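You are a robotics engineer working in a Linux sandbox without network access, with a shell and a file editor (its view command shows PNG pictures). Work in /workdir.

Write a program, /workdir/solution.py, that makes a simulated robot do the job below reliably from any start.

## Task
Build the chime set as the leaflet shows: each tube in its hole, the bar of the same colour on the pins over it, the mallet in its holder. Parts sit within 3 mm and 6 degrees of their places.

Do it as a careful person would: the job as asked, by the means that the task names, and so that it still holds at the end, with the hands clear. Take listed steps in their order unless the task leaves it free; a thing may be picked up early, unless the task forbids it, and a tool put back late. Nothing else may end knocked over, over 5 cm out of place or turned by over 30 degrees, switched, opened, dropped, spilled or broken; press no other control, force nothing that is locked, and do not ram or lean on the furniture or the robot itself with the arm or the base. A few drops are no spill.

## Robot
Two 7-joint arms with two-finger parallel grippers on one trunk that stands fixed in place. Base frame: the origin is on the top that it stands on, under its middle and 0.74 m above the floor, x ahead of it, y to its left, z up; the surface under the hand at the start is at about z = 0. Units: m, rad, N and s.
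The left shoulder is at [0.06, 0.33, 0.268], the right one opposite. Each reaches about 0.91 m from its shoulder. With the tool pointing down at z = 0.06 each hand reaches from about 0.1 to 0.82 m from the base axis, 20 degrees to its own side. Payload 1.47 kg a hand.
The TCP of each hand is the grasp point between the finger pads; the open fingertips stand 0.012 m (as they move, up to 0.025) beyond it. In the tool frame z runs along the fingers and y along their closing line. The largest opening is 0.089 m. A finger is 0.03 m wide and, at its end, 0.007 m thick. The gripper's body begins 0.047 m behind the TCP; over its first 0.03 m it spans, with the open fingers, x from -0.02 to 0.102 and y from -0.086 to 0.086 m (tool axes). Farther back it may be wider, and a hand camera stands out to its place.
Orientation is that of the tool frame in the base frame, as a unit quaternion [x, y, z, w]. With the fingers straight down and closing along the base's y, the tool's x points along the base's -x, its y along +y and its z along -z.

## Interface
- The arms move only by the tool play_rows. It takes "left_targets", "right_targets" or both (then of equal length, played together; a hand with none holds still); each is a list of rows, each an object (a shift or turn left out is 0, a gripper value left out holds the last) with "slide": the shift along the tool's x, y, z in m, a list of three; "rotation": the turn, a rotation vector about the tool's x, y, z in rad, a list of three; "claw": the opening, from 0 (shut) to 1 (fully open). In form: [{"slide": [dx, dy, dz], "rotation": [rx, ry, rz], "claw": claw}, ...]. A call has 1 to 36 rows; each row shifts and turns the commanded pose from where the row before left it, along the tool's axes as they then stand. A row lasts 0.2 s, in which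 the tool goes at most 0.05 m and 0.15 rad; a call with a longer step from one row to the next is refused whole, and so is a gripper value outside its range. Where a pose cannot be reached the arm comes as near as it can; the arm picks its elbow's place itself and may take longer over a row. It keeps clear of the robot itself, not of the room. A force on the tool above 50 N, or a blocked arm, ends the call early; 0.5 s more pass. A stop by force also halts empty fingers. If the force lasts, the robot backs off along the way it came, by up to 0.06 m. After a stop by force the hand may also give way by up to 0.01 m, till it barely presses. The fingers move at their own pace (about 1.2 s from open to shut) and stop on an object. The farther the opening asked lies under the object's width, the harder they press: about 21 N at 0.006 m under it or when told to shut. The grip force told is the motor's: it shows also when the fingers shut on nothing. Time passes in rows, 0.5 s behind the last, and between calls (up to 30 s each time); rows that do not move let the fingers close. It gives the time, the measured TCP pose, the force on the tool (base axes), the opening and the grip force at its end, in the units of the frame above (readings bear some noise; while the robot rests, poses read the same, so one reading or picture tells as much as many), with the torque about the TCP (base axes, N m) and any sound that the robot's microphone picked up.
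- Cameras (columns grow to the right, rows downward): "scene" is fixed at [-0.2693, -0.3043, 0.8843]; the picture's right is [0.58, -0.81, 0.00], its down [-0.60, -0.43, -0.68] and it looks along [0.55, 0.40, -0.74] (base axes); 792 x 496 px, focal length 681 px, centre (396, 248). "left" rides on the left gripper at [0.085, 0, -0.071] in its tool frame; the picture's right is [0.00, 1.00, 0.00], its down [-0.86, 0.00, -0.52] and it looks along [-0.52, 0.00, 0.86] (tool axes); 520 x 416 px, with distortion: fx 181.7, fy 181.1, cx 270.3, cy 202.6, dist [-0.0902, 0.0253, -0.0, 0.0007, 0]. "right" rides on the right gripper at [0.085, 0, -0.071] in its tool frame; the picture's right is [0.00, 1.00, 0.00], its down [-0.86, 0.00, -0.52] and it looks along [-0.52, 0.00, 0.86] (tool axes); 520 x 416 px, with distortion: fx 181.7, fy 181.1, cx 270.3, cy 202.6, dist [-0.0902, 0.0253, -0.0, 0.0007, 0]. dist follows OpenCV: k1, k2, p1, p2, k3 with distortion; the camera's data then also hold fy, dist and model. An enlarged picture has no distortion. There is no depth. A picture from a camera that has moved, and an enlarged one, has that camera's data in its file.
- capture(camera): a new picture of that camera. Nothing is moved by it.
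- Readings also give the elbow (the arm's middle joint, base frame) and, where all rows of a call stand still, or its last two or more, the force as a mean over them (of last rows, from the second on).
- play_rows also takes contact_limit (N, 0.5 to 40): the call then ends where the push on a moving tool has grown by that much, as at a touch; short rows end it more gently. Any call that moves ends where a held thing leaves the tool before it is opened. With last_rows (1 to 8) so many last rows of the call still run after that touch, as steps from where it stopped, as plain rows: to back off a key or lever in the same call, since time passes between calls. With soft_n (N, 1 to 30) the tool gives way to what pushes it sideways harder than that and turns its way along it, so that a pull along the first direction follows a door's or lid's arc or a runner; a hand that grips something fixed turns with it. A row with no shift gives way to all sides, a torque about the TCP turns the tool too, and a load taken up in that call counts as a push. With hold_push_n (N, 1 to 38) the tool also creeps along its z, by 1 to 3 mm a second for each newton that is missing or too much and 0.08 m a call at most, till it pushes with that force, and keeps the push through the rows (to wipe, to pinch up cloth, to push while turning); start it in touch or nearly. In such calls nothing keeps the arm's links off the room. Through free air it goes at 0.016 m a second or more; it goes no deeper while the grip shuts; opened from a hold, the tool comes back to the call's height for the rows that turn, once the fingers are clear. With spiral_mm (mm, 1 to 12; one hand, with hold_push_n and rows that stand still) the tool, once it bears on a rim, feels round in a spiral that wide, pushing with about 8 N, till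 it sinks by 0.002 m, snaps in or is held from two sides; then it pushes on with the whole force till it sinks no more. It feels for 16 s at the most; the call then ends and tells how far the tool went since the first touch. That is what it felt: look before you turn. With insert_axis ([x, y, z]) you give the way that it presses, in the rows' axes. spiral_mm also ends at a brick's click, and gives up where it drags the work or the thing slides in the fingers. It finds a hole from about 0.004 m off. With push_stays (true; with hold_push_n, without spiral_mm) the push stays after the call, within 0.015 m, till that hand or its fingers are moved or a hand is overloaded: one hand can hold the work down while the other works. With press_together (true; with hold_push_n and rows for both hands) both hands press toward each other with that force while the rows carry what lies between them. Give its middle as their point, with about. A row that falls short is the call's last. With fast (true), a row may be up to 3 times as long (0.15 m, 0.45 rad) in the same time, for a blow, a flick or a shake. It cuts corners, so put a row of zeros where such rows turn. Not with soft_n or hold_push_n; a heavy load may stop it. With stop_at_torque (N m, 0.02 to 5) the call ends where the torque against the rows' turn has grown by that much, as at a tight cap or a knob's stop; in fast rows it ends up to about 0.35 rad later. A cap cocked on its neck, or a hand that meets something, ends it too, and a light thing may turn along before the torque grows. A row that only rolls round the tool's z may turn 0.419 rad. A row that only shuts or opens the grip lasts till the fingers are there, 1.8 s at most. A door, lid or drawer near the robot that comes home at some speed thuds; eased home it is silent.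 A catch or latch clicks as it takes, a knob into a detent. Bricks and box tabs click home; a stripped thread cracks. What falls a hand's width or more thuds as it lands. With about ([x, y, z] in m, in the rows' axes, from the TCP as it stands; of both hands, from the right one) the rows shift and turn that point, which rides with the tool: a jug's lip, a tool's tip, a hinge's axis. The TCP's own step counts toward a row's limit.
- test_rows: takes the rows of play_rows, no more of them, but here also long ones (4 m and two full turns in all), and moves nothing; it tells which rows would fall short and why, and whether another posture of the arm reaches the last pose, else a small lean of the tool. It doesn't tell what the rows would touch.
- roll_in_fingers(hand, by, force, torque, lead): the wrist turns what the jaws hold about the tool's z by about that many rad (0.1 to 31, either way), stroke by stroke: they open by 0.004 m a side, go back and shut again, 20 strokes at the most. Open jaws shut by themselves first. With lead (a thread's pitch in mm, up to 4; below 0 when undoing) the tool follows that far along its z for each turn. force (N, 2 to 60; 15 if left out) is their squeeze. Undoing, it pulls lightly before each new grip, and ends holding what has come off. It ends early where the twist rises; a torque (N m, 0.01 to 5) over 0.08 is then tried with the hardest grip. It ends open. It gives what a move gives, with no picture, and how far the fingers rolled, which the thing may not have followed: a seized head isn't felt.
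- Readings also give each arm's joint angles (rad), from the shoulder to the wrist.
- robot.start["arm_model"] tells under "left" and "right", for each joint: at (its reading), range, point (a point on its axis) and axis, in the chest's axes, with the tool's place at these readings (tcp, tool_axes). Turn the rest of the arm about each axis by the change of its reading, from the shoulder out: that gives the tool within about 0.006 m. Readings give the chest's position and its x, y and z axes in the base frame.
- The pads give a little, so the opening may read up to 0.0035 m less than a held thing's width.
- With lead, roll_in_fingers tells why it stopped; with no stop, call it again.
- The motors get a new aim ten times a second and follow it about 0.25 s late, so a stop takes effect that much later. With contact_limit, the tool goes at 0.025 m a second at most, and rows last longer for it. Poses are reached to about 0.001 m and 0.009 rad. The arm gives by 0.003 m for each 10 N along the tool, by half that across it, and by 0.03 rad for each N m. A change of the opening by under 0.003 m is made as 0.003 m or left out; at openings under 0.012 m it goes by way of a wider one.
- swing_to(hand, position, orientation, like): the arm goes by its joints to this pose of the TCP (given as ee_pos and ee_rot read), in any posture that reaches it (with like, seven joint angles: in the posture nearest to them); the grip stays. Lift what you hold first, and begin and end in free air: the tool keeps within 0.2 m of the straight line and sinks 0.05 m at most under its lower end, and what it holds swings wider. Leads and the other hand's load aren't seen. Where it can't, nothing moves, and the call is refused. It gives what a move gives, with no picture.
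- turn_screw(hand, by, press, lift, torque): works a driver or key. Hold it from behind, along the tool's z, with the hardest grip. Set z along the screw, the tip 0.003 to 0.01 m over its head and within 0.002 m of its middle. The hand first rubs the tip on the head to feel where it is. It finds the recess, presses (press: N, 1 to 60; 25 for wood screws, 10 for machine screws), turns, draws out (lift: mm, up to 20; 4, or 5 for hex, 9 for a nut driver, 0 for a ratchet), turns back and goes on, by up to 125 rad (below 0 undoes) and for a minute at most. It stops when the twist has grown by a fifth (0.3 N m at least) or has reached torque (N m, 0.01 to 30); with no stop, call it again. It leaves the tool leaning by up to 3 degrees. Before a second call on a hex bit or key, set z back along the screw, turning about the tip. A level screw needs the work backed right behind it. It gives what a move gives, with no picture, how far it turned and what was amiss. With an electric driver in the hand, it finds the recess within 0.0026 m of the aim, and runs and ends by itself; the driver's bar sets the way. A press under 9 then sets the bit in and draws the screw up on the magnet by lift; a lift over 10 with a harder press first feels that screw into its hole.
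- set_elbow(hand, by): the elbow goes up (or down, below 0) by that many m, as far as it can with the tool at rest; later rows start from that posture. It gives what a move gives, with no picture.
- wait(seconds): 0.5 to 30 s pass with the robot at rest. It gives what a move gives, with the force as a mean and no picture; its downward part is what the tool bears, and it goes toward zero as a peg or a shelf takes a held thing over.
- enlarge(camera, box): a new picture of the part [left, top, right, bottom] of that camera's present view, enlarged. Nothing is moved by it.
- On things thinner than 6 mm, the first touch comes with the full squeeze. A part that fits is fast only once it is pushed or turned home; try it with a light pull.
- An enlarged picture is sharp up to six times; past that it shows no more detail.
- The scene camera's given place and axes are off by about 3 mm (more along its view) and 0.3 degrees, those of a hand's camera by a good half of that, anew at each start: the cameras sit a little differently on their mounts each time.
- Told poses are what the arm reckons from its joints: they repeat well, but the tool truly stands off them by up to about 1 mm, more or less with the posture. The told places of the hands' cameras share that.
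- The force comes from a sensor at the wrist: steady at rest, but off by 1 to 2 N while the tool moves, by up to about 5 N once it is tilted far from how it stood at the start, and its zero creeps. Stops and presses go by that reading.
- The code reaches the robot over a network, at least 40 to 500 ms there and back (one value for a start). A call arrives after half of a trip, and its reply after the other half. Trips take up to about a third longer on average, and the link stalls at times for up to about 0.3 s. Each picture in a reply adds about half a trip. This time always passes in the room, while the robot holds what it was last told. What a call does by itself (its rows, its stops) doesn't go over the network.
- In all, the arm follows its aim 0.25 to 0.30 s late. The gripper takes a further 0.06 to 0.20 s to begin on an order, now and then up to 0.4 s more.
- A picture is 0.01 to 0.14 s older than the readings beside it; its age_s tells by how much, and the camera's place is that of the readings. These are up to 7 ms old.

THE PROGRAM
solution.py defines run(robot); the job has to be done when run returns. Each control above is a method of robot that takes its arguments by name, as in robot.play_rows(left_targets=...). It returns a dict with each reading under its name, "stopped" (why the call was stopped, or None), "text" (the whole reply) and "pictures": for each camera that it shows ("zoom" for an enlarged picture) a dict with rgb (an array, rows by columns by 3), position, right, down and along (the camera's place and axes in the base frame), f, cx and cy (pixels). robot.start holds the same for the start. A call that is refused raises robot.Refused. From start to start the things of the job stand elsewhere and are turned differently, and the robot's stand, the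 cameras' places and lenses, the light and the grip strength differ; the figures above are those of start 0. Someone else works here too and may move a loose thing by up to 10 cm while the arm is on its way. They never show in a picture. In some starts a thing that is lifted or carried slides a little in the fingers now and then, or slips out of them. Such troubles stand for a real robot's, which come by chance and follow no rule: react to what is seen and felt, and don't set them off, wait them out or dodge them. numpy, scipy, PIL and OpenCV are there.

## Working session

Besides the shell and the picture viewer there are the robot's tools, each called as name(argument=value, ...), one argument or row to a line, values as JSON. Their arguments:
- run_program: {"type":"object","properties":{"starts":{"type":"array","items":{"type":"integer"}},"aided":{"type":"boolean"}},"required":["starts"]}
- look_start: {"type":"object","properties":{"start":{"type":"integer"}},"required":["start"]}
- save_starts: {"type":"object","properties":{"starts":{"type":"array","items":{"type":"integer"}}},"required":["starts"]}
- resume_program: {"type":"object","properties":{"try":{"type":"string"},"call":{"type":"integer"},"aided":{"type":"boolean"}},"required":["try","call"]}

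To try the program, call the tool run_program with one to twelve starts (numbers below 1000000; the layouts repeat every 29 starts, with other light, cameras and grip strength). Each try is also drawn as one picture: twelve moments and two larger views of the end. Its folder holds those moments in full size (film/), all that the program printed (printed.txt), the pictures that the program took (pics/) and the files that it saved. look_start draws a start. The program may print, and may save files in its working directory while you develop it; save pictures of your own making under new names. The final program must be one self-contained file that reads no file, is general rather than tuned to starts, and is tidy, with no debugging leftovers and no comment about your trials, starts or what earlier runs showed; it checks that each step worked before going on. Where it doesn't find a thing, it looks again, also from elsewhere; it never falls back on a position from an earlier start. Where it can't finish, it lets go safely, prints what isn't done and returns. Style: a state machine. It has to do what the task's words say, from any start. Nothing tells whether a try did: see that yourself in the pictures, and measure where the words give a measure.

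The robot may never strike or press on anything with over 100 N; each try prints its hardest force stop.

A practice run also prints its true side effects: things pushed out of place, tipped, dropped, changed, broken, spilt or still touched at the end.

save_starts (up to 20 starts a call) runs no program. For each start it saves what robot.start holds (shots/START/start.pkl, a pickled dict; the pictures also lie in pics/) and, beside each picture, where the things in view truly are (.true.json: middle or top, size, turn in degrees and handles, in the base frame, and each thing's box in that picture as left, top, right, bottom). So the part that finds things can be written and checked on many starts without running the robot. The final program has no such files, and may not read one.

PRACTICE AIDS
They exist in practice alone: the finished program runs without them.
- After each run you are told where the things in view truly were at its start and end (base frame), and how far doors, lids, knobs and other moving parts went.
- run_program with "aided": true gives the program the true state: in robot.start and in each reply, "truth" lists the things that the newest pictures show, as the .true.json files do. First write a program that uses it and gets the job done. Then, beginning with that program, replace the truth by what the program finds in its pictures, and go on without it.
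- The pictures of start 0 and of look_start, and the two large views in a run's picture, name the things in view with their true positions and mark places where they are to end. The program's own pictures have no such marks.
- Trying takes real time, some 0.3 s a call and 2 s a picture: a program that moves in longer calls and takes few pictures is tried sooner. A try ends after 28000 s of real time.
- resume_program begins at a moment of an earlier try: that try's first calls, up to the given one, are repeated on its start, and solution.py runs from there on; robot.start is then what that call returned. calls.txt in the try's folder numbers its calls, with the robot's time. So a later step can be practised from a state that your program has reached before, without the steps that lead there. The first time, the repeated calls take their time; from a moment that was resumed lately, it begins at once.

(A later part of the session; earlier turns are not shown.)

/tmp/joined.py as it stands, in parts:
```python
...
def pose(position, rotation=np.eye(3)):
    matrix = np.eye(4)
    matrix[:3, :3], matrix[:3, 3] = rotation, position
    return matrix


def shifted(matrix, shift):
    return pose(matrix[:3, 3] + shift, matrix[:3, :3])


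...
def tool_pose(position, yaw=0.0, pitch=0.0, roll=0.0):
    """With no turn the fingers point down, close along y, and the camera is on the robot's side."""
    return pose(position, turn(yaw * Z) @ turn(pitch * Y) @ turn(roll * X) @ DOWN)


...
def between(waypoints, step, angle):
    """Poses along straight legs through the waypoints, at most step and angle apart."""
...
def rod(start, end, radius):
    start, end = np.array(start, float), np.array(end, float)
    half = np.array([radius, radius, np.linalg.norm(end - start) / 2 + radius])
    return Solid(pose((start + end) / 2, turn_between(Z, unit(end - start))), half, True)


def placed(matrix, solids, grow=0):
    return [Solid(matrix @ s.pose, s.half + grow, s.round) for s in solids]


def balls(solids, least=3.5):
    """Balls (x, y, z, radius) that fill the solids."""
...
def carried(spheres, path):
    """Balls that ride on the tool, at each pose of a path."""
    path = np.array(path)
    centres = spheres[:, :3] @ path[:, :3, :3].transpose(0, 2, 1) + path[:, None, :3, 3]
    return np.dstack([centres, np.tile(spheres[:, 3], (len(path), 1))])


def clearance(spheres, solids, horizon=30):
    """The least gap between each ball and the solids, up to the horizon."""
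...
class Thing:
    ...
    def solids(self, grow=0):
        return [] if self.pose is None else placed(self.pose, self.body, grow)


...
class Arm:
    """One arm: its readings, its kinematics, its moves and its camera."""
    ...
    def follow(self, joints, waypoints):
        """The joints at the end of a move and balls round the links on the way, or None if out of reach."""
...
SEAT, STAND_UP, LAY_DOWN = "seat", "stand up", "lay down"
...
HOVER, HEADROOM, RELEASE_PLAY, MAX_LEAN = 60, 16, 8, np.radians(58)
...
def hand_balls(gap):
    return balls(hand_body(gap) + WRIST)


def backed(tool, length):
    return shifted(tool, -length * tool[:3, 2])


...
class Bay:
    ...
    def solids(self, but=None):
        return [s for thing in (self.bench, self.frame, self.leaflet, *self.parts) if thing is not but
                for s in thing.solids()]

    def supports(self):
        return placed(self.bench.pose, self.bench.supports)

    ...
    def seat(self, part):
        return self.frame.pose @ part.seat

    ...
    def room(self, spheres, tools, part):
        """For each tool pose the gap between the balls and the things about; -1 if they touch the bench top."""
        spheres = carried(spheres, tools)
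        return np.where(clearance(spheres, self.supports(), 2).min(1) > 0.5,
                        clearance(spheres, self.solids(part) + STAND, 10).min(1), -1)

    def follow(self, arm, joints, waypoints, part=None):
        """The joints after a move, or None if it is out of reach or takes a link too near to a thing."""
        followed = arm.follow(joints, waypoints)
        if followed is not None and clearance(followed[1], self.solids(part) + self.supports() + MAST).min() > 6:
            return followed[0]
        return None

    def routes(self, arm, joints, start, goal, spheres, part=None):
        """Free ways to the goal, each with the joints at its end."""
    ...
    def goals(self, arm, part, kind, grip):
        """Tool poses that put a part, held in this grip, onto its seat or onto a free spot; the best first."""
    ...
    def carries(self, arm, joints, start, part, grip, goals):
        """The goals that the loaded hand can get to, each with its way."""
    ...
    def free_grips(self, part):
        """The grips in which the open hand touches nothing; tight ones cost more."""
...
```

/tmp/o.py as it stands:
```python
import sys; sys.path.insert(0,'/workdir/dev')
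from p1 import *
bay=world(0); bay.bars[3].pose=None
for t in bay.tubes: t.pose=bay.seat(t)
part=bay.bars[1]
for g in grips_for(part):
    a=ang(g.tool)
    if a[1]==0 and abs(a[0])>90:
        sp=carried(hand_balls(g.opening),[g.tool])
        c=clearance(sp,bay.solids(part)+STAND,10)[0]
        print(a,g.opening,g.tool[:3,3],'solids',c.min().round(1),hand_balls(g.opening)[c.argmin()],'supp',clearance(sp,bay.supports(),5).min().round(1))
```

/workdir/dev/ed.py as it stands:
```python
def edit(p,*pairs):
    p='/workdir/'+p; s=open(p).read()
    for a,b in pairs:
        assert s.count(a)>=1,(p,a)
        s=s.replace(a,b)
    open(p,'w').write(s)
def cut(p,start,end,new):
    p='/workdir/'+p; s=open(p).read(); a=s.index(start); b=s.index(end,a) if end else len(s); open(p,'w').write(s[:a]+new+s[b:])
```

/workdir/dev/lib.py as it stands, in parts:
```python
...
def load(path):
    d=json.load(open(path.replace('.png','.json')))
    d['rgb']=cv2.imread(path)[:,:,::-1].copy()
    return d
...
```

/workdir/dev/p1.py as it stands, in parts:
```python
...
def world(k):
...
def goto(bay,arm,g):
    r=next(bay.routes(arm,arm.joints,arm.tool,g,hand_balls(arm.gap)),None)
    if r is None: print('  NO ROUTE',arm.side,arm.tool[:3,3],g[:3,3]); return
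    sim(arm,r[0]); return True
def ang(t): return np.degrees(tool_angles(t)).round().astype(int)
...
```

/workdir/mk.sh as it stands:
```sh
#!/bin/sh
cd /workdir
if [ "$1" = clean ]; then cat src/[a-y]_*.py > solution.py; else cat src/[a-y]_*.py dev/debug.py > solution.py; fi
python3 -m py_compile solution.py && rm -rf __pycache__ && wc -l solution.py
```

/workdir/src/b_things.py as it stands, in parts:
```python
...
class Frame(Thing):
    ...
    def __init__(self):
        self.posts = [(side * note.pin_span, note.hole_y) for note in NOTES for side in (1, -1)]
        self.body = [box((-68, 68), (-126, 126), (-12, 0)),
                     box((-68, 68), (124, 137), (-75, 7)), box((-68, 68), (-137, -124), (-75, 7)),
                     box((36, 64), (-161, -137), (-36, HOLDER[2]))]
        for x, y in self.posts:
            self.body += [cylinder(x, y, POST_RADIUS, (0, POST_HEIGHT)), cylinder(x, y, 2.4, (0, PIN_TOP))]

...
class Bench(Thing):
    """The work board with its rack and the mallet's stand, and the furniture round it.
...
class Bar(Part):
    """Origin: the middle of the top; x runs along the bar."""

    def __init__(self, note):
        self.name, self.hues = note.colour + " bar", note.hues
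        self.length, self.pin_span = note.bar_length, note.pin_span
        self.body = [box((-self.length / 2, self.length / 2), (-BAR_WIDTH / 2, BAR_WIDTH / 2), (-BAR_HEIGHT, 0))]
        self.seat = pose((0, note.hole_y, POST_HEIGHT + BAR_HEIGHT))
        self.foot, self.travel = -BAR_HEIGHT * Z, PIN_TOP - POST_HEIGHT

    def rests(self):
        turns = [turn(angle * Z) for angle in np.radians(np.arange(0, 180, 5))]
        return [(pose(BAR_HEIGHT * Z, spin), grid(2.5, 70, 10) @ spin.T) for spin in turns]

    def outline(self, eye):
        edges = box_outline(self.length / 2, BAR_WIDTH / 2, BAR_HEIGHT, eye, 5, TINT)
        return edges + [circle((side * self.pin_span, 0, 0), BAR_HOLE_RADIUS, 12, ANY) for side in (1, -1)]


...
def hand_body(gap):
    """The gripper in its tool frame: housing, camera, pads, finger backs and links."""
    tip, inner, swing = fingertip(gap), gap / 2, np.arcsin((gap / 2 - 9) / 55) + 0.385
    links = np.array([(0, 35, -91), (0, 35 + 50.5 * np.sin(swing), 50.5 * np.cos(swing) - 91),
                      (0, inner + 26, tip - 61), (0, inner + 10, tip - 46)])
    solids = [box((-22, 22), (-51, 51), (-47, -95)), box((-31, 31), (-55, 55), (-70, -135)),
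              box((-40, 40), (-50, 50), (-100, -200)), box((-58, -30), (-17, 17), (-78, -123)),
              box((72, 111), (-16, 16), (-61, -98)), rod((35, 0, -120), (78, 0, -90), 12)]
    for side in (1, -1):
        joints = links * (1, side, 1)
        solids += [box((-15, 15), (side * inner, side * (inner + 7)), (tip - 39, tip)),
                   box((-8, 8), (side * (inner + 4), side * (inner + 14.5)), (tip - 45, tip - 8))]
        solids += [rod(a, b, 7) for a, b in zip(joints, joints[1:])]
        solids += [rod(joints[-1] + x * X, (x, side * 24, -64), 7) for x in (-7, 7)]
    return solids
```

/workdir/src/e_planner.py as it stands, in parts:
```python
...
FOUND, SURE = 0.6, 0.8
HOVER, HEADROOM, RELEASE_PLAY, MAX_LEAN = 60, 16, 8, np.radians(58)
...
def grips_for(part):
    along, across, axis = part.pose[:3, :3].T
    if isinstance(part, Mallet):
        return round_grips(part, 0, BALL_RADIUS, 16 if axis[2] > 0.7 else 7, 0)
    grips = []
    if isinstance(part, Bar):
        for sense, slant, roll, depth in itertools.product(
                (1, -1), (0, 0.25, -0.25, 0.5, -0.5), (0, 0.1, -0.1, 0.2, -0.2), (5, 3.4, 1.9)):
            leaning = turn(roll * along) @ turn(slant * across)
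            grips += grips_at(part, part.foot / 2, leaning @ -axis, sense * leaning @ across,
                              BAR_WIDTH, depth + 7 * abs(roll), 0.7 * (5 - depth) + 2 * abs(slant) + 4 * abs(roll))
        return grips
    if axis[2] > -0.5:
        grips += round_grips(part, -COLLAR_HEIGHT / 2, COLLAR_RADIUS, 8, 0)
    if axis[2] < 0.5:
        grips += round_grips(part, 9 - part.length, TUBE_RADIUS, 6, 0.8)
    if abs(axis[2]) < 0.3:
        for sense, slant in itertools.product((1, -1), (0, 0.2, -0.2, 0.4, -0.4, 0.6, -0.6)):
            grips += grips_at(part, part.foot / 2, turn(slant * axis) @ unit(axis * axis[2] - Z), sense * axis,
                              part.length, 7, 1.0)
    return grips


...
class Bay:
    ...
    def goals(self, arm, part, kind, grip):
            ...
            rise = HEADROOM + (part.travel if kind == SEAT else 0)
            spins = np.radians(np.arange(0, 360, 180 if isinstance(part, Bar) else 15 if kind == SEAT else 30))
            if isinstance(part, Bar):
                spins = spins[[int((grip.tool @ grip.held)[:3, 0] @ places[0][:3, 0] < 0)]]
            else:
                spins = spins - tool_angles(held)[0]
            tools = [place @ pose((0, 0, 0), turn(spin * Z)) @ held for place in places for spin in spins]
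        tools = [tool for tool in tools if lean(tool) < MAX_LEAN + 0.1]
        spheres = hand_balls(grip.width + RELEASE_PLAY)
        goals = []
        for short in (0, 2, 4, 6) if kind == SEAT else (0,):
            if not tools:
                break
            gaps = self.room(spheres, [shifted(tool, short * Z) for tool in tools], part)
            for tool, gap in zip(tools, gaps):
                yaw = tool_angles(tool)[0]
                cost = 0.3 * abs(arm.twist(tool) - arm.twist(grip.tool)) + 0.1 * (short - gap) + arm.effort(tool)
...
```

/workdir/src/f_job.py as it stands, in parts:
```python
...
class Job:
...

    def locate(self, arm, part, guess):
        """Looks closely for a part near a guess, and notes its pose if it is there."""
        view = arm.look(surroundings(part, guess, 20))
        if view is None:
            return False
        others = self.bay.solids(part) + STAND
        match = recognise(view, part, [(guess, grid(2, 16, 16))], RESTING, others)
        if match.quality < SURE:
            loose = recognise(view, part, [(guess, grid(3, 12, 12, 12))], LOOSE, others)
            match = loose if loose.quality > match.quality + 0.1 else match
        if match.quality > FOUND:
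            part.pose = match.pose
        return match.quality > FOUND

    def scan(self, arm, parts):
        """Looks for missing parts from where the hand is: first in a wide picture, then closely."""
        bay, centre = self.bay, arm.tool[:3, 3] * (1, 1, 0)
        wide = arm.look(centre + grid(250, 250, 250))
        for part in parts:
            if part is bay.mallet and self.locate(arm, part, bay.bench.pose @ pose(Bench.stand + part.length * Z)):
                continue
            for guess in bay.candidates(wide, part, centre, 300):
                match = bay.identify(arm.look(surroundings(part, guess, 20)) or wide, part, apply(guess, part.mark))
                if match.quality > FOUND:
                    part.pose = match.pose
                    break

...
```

```bash
cd /workdir/dev; cat >> /tmp/o.py <<'EOF'
print()
bay.frame.pose=pose((284.8,188.7,86.5))
for p,r in (((284.8,369.5,61.0),0),((285.2,373.0,49.3),7),((285.5,376.6,50.4),13.8)):
    t=tool_pose(p,np.pi,0,np.radians(r)); c=clearance(carried(hand_balls(33),[t]),bay.frame.solids(),10)[0]; print(c.min(),hand_balls(33)[c.argmin()])
EOF
python3 /tmp/o.py | tail -3; grep play ../runs/011_start1/log.txt | grep stopped | cut -c1-100
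```

```text
-3.06527800876351 [  0.    42.5  -36.21   7.  ]
-2.6746028518306506 [  0.    48.39 -39.88   7.  ]
7.864462937005436 [  0.    54.28 -43.55   7.  ]
[  42   33]     play left n25 3 -> [234.4 318.   62.5] [-179.9   -0.     0.1] gap32.9 F[-0.9  0.   0
[  50   43]     play left n26 3 -> [234.9 321.4  50.7] [180.   -0.    6.7] gap32.9 F[-0.8  0.1  0.9]
[  59   53]     play left n25 3 -> [234.5 325.2  50.8] [179.9   0.1  13.7] gap33.3 F[-0.7  0.3  1.3]
```

```bash
cd /workdir; python3 - <<'EOF'
import sys; sys.path.insert(0,'dev')
from ed import *
edit('src/b_things.py',("(-75, 7)","(-75, 6)"),("rod(a, b, 7)","rod(a, b, 6.3)"))
edit('src/e_planner.py',("(0, 0.1, -0.1, 0.2, -0.2), (5, 3.4, 1.9)","(0, 0.12, -0.12, 0.24, -0.24), (5, 3.4, 1.9)"))
EOF
cd dev; python3 p1.py 0 | grep bar;  python3 vw.py 10 5 7 29 30 44 55 59 63 74
```

```text
  green bar    left  seat     at[285. 413.  45.] [180   0   0] w26/38 gap1.8 c1.7 -> [285. 144. 127.] [180   0   0] h155 q[ 0.6 -0.9 -1.3  3.  -1.1  0.9  0.4] 0.2s
  FAIL orange bar [285. 369.  27.]
  red bar      left  seat     at[285. 457.  45.] [180   0   0] w26/38 gap1.8 c1.7 -> [285. 279. 127.] [180   0   0] h155 q[ 0.6 -1.1 -1.4  2.9 -1.3  1.1  0.3] 0.2s
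  blue bar     left  seat     at[285. 501.  45.] [180   0   0] w26/38 gap1.8 c1.7 -> [285.  99. 127.] [180   0   0] h155 q[ 0.  -0.3 -0.8  2.9 -0.4  0.5 -0.3] 0.2s
  yellow bar   left  seat     at[285. 545.  45.] [180   0   0] w26/38 gap10.0 c0.0 -> [285. 189. 127.] [180   0   0] h155 q[ 0.2 -0.2 -1.   2.8 -0.4  0.5 -0.4] 0.4s
```

View /workdir/view/m1.png

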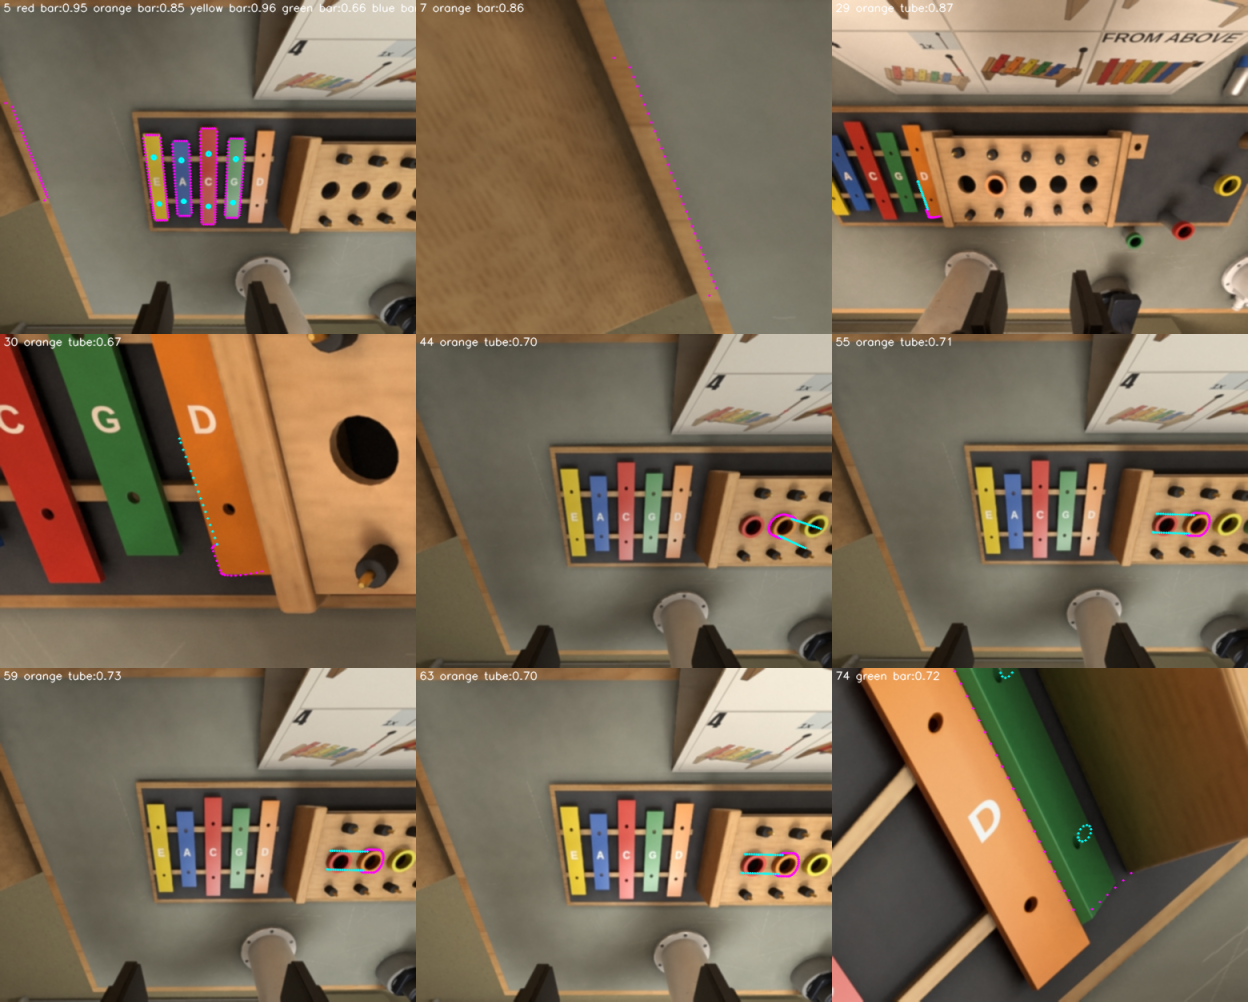

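```bash
cd /workdir/dev; python3 /tmp/o.py | grep -E " 14\]|^-|^[0-9]"; cat > /tmp/o2.py <<'EOF'
import sys; sys.path.insert(0,'/workdir/dev')
from p1 import *
bay=world(0); bay.bars[3].pose=bay.seat(bay.bars[3])
for t in bay.tubes: t.pose=bay.seat(t)
part=bay.bars[1]
class Rb: start=pickle.load(open(f'/workdir/shots/0/start.pkl','rb'))
arm=Arm(Rb,'left')
for g in sorted(bay.free_grips(part),key=lambda g:g.cost)[:12]:
    hover,lift=backed(g.tool,HOVER),bay.lift(part,g.tool)
    print(ang(g.tool),g.opening,g.tool[:3,3],g.cost.round(1),bay.room(hand_balls(g.opening), between([hover, g.tool, *lift], 6, 1), part).round(1), len(bay.goals(arm,part,SEAT,g)))
EOF
python3 /tmp/o2.py
```

```text
[180   0  14] 38 [285.   373.39  42.44] solids 0.5 [  0.    56.44 -44.49   6.3 ] supp 1.3
[180   0  14] 33 [285.   373.39  42.44] solids 0.5 [  0.    54.28 -43.55   6.3 ] supp 1.5
[180   0  14] 38 [285.   373.77  44.  ] solids 2.1 [  0.    56.44 -44.49   6.3 ] supp 2.9
[180   0  14] 33 [285.   373.77  44.  ] solids 1.9 [  0.    54.28 -43.55   6.3 ] supp 3.1
[180   0  14] 38 [285.   374.13  45.46] solids 3.1 [  0.    50.72 -40.55   6.3 ] supp 4.3
[180   0  14] 33 [285.   374.13  45.46] solids 3.3 [  0.    54.28 -43.55   6.3 ] supp 4.5
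-1.4102593565912702 [  0.    42.5  -36.21   6.3 ]
-1.580447043470322 [  0.    48.39 -39.88   6.3 ]
9.391911854765183 [  0.    54.28 -43.55   6.3 ]
[  0   0 -14] 38 [285.   373.77  44.  ] 5.1 [10.  10.  10.  10.  10.  10.  10.  10.  10.   6.4  2.1  5.4  9.5 10.  10.  10.  10.  10.  10.  10.  10.  10.  10.  10.  10.  10.  10.  10.  10.  10.  10.  10.  10. ] 1
[180   0  14] 38 [285.   373.77  44.  ] 5.1 [10.  10.  10.  10.  10.  10.  10.  10.  10.   6.4  2.1  5.4  9.5 10.  10.  10.  10.  10.  10.  10.  10.  10.  10.  10.  10.  10.  10.  10.  10.  10.  10.  10.  10. ] 1
[  0   0 -14] 38 [285.   374.13  45.46] 5.8 [10.  10.  10.  10.  10.  10.  10.  10.  10.   7.6  3.1  6.8 10.  10.  10.  10.  10.  10.  10.  10.  10.  10.  10.  10.  10.  10.  10.  10.  10.  10.  10.  10.  10. ] 1
[180   0  14] 38 [285.   374.13  45.46] 5.8 [10.  10.  10.  10.  10.  10.  10.  10.  10.   7.6  3.1  6.8 10.  10.  10.  10.  10.  10.  10.  10.  10.  10.  10.  10.  10.  10.  10.  10.  10.  10.  10.  10.  10. ] 1
[  0   0 -14] 33 [285.   373.77  44.  ] 5.9 [10.  10.  10.  10.  10.  10.  10.  10.  10.   7.3  1.9  6.2 10.  10.  10.  10.  10.  10.  10.  10.  10.  10.  10.  10.  10.  10.  10.  10.  10.  10.  10.  10.  10. ] 1
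[180   0  14] 33 [285.   373.77  44.  ] 5.9 [10.  10.  10.  10.  10.  10.  10.  10.  10.   7.3  1.9  6.2 10.  10.  10.  10.  10.  10.  10.  10.  10.  10.  10.  10.  10.  10.  10.  10.  10.  10.  10.  10.  10. ] 1
[  0   0 -14] 33 [285.   374.13  45.46] 6.5 [10.  10.  10.  10.  10.  10.  10.  10.  10.   8.4  3.3  7.4 10.  10.  10.  10.  10.  10.  10.  10.  10.  10.  10.  10.  10.  10.  10.  10.  10.  10.  10.  10.  10. ] 1
[180   0  14] 33 [285.   374.13  45.46] 6.5 [10.  10.  10.  10.  10.  10.  10.  10.  10.   8.4  3.3  7.4 10.  10.  10.  10.  10.  10.  10.  10.  10.  10.  10.  10.  10.  10.  10.  10.  10.  10.  10.  10.  10. ] 1
[ -3  14 -14] 38 [288.47 374.08  45.27] 6.9 [10.  10.  10.  10.  10.  10.  10.  10.  10.   6.2  2.   5.5  9.6 10.  10.  10.  10.  10.  10.  10.  10.  10.  10.  10.  10.  10.  10.  10.  10.  10.  10.  10.  10. ] 1
[  3 -14 -14] 38 [281.53 374.08  45.27] 6.9 [10.  10.  10.  10.  10.  10.  10.  10.  10.   6.2  2.   5.5  9.6 10.  10.  10.  10.  10.  10.  10.  10.  10.  10.  10.  10.  10.  10.  10.  10.  10.  10.  10.  10. ] 1
[177 -14  14] 38 [288.47 374.08  45.27] 6.9 [ 8.3  7.9  7.6  7.3  7.1  7.   7.   7.   7.1  6.2  2.   5.5  9.6 10.  10.  10.  10.  10.  10.  10.  10.  10.  10.  10.  10.  10.  10.  10.  10.  10.  10.  10.  10. ] 1
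[-177   14   14] 38 [281.53 374.08  45.27] 6.9 [10.  10.  10.  10.  10.  10.  10.  10.  10.   6.2  2.   5.5  9.6 10.  10.  10.  10.  10.  10.  10.  10.  10.  10.  10.  10.  10.  10.  10.  10.  10.  10.  10.  10. ] 1
```

```bash
cd /workdir/dev; cat >> /tmp/o2.py <<'EOF'
print(arm.limits)
sim(arm,[tool_pose((280,arm.tool[1,3],360))]); arm.gap=34
goto(bay,arm,tool_pose((285,144,190),np.pi)); print(arm.joints)
g=[g for g in sorted(bay.free_grips(part),key=lambda g:g.cost) if abs(ang(g.tool)[0])>90][0]
hover,lift=backed(g.tool,HOVER),bay.lift(part,g.tool)
for route,j in bay.routes(arm,arm.joints,arm.tool,hover,hand_balls(38)):
    print('route',j); j2=bay.follow(arm,j,[hover,g.tool,*lift],part); print(j2, arm.follow(j,[hover,g.tool,*lift]) is None)
    if j2 is not None: print(list(bay.carries(arm,j2,lift[-1],part,g,bay.goals(arm,part,SEAT,g)))[:1])
    break
go=bay.goals(arm,part,SEAT,g)[0]; print(go, bay.room(hand_balls(26), between([shifted(go.tool,go.rise*Z), go.tool], 8, 1) + [backed(go.tool, HOVER)], part))
loaded = np.vstack([hand_balls(26), balls(placed(g.held, part.body), 5)])
print(clearance(carried(loaded,[lift[-1],shifted(go.tool,go.rise*Z)]),bay.solids(part)+bay.supports()).min(1))
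EOF
python3 /tmp/o2.py | tail -22
```

```text
[  0   0 -14] 33 [285.   374.13  45.46] 6.5 [10.  10.  10.  10.  10.  10.  10.  10.  10.   8.4  3.3  7.4 10.  10.  10.  10.  10.  10.  10.  10.  10.  10.  10.  10.  10.  10.  10.  10.  10.  10.  10.  10.  10. ] 1
[180   0  14] 33 [285.   374.13  45.46] 6.5 [10.  10.  10.  10.  10.  10.  10.  10.  10.   8.4  3.3  7.4 10.  10.  10.  10.  10.  10.  10.  10.  10.  10.  10.  10.  10.  10.  10.  10.  10.  10.  10.  10.  10. ] 1
[ -3  14 -14] 38 [288.47 374.08  45.27] 6.9 [10.  10.  10.  10.  10.  10.  10.  10.  10.   6.2  2.   5.5  9.6 10.  10.  10.  10.  10.  10.  10.  10.  10.  10.  10.  10.  10.  10.  10.  10.  10.  10.  10.  10. ] 1
[  3 -14 -14] 38 [281.53 374.08  45.27] 6.9 [10.  10.  10.  10.  10.  10.  10.  10.  10.   6.2  2.   5.5  9.6 10.  10.  10.  10.  10.  10.  10.  10.  10.  10.  10.  10.  10.  10.  10.  10.  10.  10.  10.  10. ] 1
[177 -14  14] 38 [288.47 374.08  45.27] 6.9 [ 8.3  7.9  7.6  7.3  7.1  7.   7.   7.   7.1  6.2  2.   5.5  9.6 10.  10.  10.  10.  10.  10.  10.  10.  10.  10.  10.  10.  10.  10.  10.  10.  10.  10.  10.  10. ] 1
[-177   14   14] 38 [281.53 374.08  45.27] 6.9 [10.  10.  10.  10.  10.  10.  10.  10.  10.   6.2  2.   5.5  9.6 10.  10.  10.  10.  10.  10.  10.  10.  10.  10.  10.  10.  10.  10.  10.  10.  10.  10.  10.  10. ] 1
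[[-3.05  3.05]
 [-2.02  2.06]
 [-3.05  3.05]
 [-0.05  3.46]
 [-3.05  3.05]
 [-1.66  3.11]
 [-3.05  3.05]]
[ 0.14 -0.68  0.5   2.67  0.34  1.11  0.39]
route [-0.15 -0.62 -0.32  2.95  0.05  0.88 -0.44]
[-0.15 -0.79 -0.26  2.83  0.05  1.17 -0.35] False
[]
Goal(kind='seat', tool=array([[  1.  ,   0.  ,   0.  , 285.  ],
       [  0.  ,  -0.97,  -0.24, 238.77],
       [  0.  ,   0.24,  -0.97, 126.2 ],
       [  0.  ,   0.  ,   0.  ,   1.  ]]), rise=28.3, cost=np.float64(0.03459350997758393)) [10.   10.   10.    5.84 -1.16 10.  ]
[30.   13.52]
```

```bash
cd /workdir; python3 - <<'EOF'
import sys; sys.path.insert(0,'dev')
from ed import *
edit('src/e_planner.py',("spheres = hand_balls(grip.width + RELEASE_PLAY)","spheres = np.vstack([hand_balls(grip.width), hand_balls(grip.width + RELEASE_PLAY)])"))
edit('src/b_things.py',('''    """Origin: the middle of the top; x runs along the bar."""
''','''    """Origin: the middle of the top; x runs along the bar."""
    least_share = 0.8
'''))
edit('src/f_job.py',("""            if part is bay.mallet and self.locate(arm, part, bay.bench.pose @ pose(Bench.stand + part.length * Z)):
                continue
""","""            if part.tries and self.locate(arm, part, bay.seat(part), SURE):
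                continue
            if part is bay.mallet and self.locate(arm, part, bay.bench.pose @ pose(Bench.stand + part.length * Z)):
                continue
"""),
("def locate(self, arm, part, guess):","def locate(self, arm, part, guess, least=FOUND):"),
("""        if match.quality > FOUND:
            part.pose = match.pose
        return match.quality > FOUND""","""        if match.quality > least:
            part.pose = match.pose
        return match.quality > least"""))
EOF
cd dev; python3 p1.py 0 1 | grep bar; cd ..; ./mk.sh
```

```text
  green bar    left  seat     at[285. 413.  45.] [180   0   0] w26/38 gap1.8 c1.7 -> [285. 144. 127.] [180   0   0] h155 q[ 0.6 -0.9 -1.3  3.  -1.1  0.9  0.4] 0.3s
  orange bar   left  seat     at[285. 374.  44.] [180   0  14] w26/38 gap2.1 c5.1 -> [285. 239. 130.] [180   0  14] h175 q[ 0.7 -1.1 -1.4  2.9 -1.1  1.   0.3] 0.2s
  red bar      left  seat     at[285. 457.  45.] [180   0   0] w26/38 gap1.8 c1.7 -> [285. 279. 127.] [180   0   0] h155 q[-0.2 -0.3 -0.4  3.  -0.3  0.5 -0.3] 0.2s
  blue bar     left  seat     at[285. 501.  45.] [180   0   0] w26/38 gap1.8 c1.7 -> [285.  99. 127.] [180   0   0] h155 q[-0.2 -0.3 -0.5  2.9 -0.3  0.5 -0.4] 0.3s
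  yellow bar   left  seat     at[285. 545.  45.] [180   0   0] w26/38 gap10.0 c0.0 -> [285. 189. 127.] [180   0   0] h155 q[-0.1 -0.2 -0.8  2.8 -0.3  0.5 -0.6] 0.3s
  green bar    left  seat     at[235. 363.  45.] [180   0   0] w26/38 gap1.8 c1.7 -> [235.  94. 127.] [180   0   0] h155 q[-0.2 -0.8  0.   3.3  0.   0.7 -0.2] 0.3s
  orange bar   left  seat     at[235. 324.  44.] [180   0  14] w26/38 gap2.1 c5.1 -> [235. 189. 130.] [180   0  14] h175 q[ 0.3 -1.  -1.1  3.2 -0.8  0.9  0.2] 0.2s
  red bar      left  seat     at[235. 407.  45.] [180   0   0] w26/38 gap1.8 c1.7 -> [235. 229. 127.] [180   0   0] h155 q[ 0.3 -1.1 -1.2  3.1 -1.2  1.1  0.3] 0.2s
  blue bar     left  seat     at[235. 451.  45.] [180   0   0] w26/38 gap1.8 c1.7 -> [235.  49. 127.] [180   0   0] h155 q[ 0.3 -1.3 -1.3  3.  -1.3  1.3  0.2] 0.2s
  yellow bar   left  seat     at[235. 495.  45.] [180   0   0] w26/38 gap10.0 c0.0 -> [235. 139. 127.] [180   0   0] h155 q[ 0.4 -1.5 -1.4  2.9 -1.4  1.5  0.2] 0.2s
1481 solution.py
```

run_program(
  starts=[1,3,4,5],
)

```text
start 1: the program ran to its end; ended at 361 s after 283 calls; force stops 0; side effects: none; picture: runs/013_start1/film.png
truly, at the start (base frame, m): resonator tube middle [0.17, -0.12, 0.05], turned -152.0 degrees; chime bar middle [0.235, 0.407, 0.025], turned -90.0 degrees; resonator tube middle [0.285, -0.07, 0.045], turned -90.0 degrees; chime bar middle [0.235, 0.319, 0.025], turned -90.0 degrees; resonator tube middle [0.15, -0.238, 0.041], turned 135.0 degrees; chime bar middle [0.235, 0.495, 0.025], turned -90.0 degrees; resonator tube middle [0.324, -0.126, 0.036], turned -127.0 degrees; chime bar middle [0.235, 0.363, 0.025], turned -90.0 degrees; resonator tube middle [0.233, -0.121, 0.033], turned -88.0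 degrees; chime bar middle [0.235, 0.451, 0.025], turned -90.0 degrees; chime mallet middle [0.29, -0.22, 0.101], turned -90.0 degrees; sliding door middle [0.49, 0.119, 0.301], slid to 0.97 (shut 0.0, open 0.97); chime set leaflet middle [0.406, 0.13, 0.149], turned -90.0 degrees; chime frame middle [0.235, 0.127, 0.064], turned -90.0 degrees; chime work board middle [0.235, 0.13, 0.026], turned -90.0 degrees
truly, at the end (base frame, m): resonator tube middle [0.236, 0.228, 0.061], turned 158.0 degrees; chime bar middle [0.235, 0.228, 0.107], turned -90.0 degrees; resonator tube middle [0.235, 0.183, 0.065], turned -135.0 degrees; chime bar middle [0.235, 0.183, 0.107], turned -90.0 degrees; resonator tube middle [0.235, 0.139, 0.069], turned 75.0 degrees; chime bar middle [0.235, 0.138, 0.107], turned -90.0 degrees; resonator tube middle [0.235, 0.093, 0.074], turned 158.0 degrees; chime bar middle [0.236, 0.093, 0.107], turned -90.0 degrees; resonator tube middle [0.235, 0.049, 0.077], turned 179.0 degrees; chime bar middle [0.236, 0.047, 0.107], turned -90.0 degrees; chime mallet middle [0.286, -0.01, 0.146], turned -105.0 degrees; sliding door middle [0.49, 0.119, 0.301], slid to 0.97 (shut 0.0, open 0.97); chime set leaflet middle [0.406, 0.13, 0.149], turned -90.0 degrees; chime frame middle [0.235, 0.127, 0.064], turned -90.0 degrees
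truly, parts that move: sliding door slides from 0 (shut) to 970 (open) mm: 970 at the start, 970 to 970 on the way, 970 at the end
The chime set is built.

start 3: the program ran to its end; ended at 366 s after 271 calls; force stops 0; side effects: none; picture: runs/013_start3/film.png
truly, at the start (base frame, m): resonator tube middle [0.136, -0.131, 0.05], turned 110.0 degrees; chime bar middle [0.235, 0.407, 0.025], turned -90.0 degrees; resonator tube middle [0.299, -0.093, 0.045], turned 150.0 degrees; chime bar middle [0.235, 0.319, 0.025], turned -90.0 degrees; resonator tube middle [0.241, -0.256, 0.041], turned -131.0 degrees; chime bar middle [0.235, 0.495, 0.025], turned -90.0 degrees; resonator tube middle [0.206, -0.124, 0.036], turned 41.0 degrees; chime bar middle [0.235, 0.363, 0.025], turned -90.0 degrees; resonator tube middle [0.144, -0.074, 0.033], turned -156.0 degrees; chime bar middle [0.235, 0.451, 0.025], turned -90.0 degrees; chime mallet middle [0.29, -0.22, 0.101], turned -90.0 degrees; sliding door middle [0.49, 0.119, 0.301], slid to 0.97 (shut 0.0, open 0.97); chime set leaflet middle [0.406, 0.13, 0.149], turned -90.0 degrees; chime frame middle [0.235, 0.127, 0.064], turned -90.0 degrees; chime work board middle [0.235, 0.13, 0.026], turned -90.0 degrees
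truly, at the end (base frame, m): resonator tube middle [0.235, 0.227, 0.061], turned 38.0 degrees; chime bar middle [0.236, 0.228, 0.107], turned -90.0 degrees; resonator tube middle [0.236, 0.184, 0.065], turned 90.0 degrees; chime bar middle [0.235, 0.183, 0.107], turned -90.0 degrees; resonator tube middle [0.235, 0.139, 0.069], turned -116.0 degrees; chime bar middle [0.235, 0.138, 0.107], turned -90.0 degrees; resonator tube middle [0.236, 0.094, 0.074], turned -22.0 degrees; chime bar middle [0.235, 0.093, 0.107], turned -90.0 degrees; resonator tube middle [0.235, 0.048, 0.077], turned 130.0 degrees; chime bar middle [0.235, 0.047, 0.107], turned -90.0 degrees; chime mallet middle [0.283, -0.009, 0.146], turned -121.0 degrees; sliding door middle [0.49, 0.119, 0.301], slid to 0.97 (shut 0.0, open 0.97); chime set leaflet middle [0.406, 0.13, 0.149], turned -90.0 degrees; chime frame middle [0.235, 0.127, 0.064], turned -90.0 degrees
truly, parts that move: sliding door slides from 0 (shut) to 970 (open) mm: 970 at the start, 970 to 970 on the way, 970 at the end
The chime set is built.

start 4: the program ran to its end; ended at 581 s after 406 calls; force stops 0; side effects: none; picture: runs/013_start4/film.png
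truly, at the start (base frame, m): resonator tube middle [0.235, -0.08, 0.05], turned -90.0 degrees; chime bar middle [0.285, 0.457, 0.025], turned -90.0 degrees; resonator tube middle [0.303, -0.018, 0.045], turned -111.0 degrees; chime bar middle [0.285, 0.369, 0.025], turned -90.0 degrees; resonator tube middle [0.299, -0.231, 0.029], turned -125.0 degrees; chime bar middle [0.285, 0.545, 0.025], turned -90.0 degrees; resonator tube middle [0.159, 0.12, 0.014], turned -104.0 degrees; chime bar middle [0.285, 0.413, 0.025], turned -90.0 degrees; resonator tube middle [0.147, -0.056, 0.014], turned 88.0 degrees; chime bar middle [0.285, 0.501, 0.025], turned -90.0 degrees; chime mallet middle [0.34, -0.17, 0.101], turned -90.0 degrees; sliding door middle [0.54, 0.169, 0.301], slid to 0.97 (shut 0.0, open 0.97); chime set leaflet middle [0.456, 0.18, 0.149], turned -90.0 degrees; chime frame middle [0.285, 0.177, 0.064], turned -90.0 degrees; chime work board middle [0.285, 0.18, 0.026], turned -90.0 degrees
truly, at the end (base frame, m): resonator tube middle [0.286, 0.278, 0.061], turned -133.0 degrees; chime bar middle [0.285, 0.277, 0.107], turned -90.0 degrees; resonator tube middle [0.285, 0.233, 0.065], turned -154.0 degrees; chime bar middle [0.285, 0.232, 0.107], turned -90.0 degrees; resonator tube middle [0.285, 0.189, 0.069], turned -130.0 degrees; chime bar middle [0.285, 0.188, 0.107], turned -90.0 degrees; resonator tube middle [0.285, 0.142, 0.074], turned 79.0 degrees; chime bar middle [0.285, 0.143, 0.107], turned -90.0 degrees; resonator tube middle [0.285, 0.098, 0.077], turned -113.0 degrees; chime bar middle [0.286, 0.098, 0.107], turned -90.0 degrees; chime mallet middle [0.336, 0.039, 0.146], turned -120.0 degrees; chime frame middle [0.285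, 0.177, 0.064], turned -90.0 degrees; sliding door middle [0.54, 0.169, 0.301], slid to 0.97 (shut 0.0, open 0.97); chime set leaflet middle [0.456, 0.18, 0.149], turned -90.0 degrees; chime work board middle [0.285, 0.18, 0.026], turned -90.0 degrees
truly, parts that move: sliding door slides from 0 (shut) to 970 (open) mm: 970 at the start, 970 to 970 on the way, 970 at the end
The chime set is built.

start 5: the program ran to its end; ended at 461 s after 279 calls; force stops 0; side effects: none; picture: runs/013_start5/film.png
truly, at the start (base frame, m): resonator tube middle [0.139, -0.104, 0.038], turned 75.0 degrees; chime bar middle [0.285, 0.407, 0.025], turned -90.0 degrees; resonator tube middle [0.362, -0.065, 0.045], turned -175.0 degrees; chime bar middle [0.285, 0.319, 0.025], turned -90.0 degrees; resonator tube middle [0.278, -0.213, 0.041], turned 111.0 degrees; chime bar middle [0.285, 0.495, 0.025], turned -90.0 degrees; resonator tube middle [0.194, -0.084, 0.036], turned 146.0 degrees; chime bar middle [0.285, 0.363, 0.025], turned -90.0 degrees; resonator tube middle [0.351, -0.136, 0.033], turned -112.0 degrees; chime bar middle [0.285, 0.451, 0.025], turned -90.0 degrees; chime mallet middle [0.34, -0.22, 0.101], turned -90.0 degrees; sliding door middle [0.54, 0.119, 0.301], slid to 0.97 (shut 0.0, open 0.97); chime set leaflet middle [0.456, 0.13, 0.149], turned -90.0 degrees; chime frame middle [0.285, 0.127, 0.064], turned -90.0 degrees; chime work board middle [0.285, 0.13, 0.026], turned -90.0 degrees
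truly, at the end (base frame, m): resonator tube middle [0.285, 0.228, 0.061], turned 0.0 degrees; chime bar middle [0.286, 0.228, 0.107], turned -90.0 degrees; resonator tube middle [0.285, 0.183, 0.065], turned 118.0 degrees; chime bar middle [0.286, 0.182, 0.107], turned -90.0 degrees; resonator tube middle [0.285, 0.139, 0.069], turned 92.0 degrees; chime bar middle [0.286, 0.138, 0.107], turned -91.0 degrees; resonator tube middle [0.284, 0.093, 0.074], turned 83.0 degrees; chime bar middle [0.286, 0.093, 0.107], turned -90.0 degrees; resonator tube middle [0.285, 0.048, 0.077], turned -127.0 degrees; chime bar middle [0.286, 0.048, 0.107], turned -90.0 degrees; chime mallet middle [0.332, -0.009, 0.146], turned -105.0 degrees; chime frame middle [0.285, 0.127, 0.064], turned -90.0 degrees; sliding door middle [0.54, 0.119, 0.301], slid to 0.97 (shut 0.0, open 0.97); chime set leaflet middle [0.456, 0.13, 0.149], turned -90.0 degrees
truly, parts that move: sliding door slides from 0 (shut) to 970 (open) mm: 970 at the start, 970 to 970 on the way, 970 at the end
The chime set is built.
```

```bash
cd /workdir; for r in runs/013*; do echo $r; cat $r/printed.txt; tail -1 $r/log.txt | cut -c1-200; grep -cE "RECOVER" $r/log.txt; done
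```

```text
runs/013_start1
The chime set is built.
[ 493  361] bias [(array([-1.5,  1.7,  1.4]), array([-0.,  0.,  0.])), (array([-0.4, -0.4,  0.7]), array([-0.1, -0.1, -0.1]))] frame [234.5 136.3  86.6] z[ 0.  -0.  57.3] yaw0.1
3
runs/013_start3
The chime set is built.
[ 498  366] bias [(array([ 0.1,  1.5, -1.5]), array([-0.1,  0.1,  0.1])), (array([ 0.6, -0.5,  1.7]), array([-0. , -0.1, -0.1]))] frame [235.  138.9  86.6] z[ 0.   0.  57.3] yaw0.1
2
runs/013_start4
The chime set is built.
[ 787  581] bias [(array([-0.6,  0.2,  0.8]), array([-0. , -0.1, -0.1])), (array([-0.5,  0.9, -2.8]), array([ 0., -0., -0.]))] frame [283.9 188.2  86.6] z[ 0.  -0.  57.3] yaw0.1
0
runs/013_start5
The chime set is built.
[ 578  460] bias [(array([ 0.1, -0.1, -1.5]), array([-0.2, -0.1, -0.1])), (array([-0.8,  0.7,  3.4]), array([-0.1,  0.1,  0.1]))] frame [284.7 137.6  86.7] z[ 0.  -0.  57.3] yaw0.0
1
```

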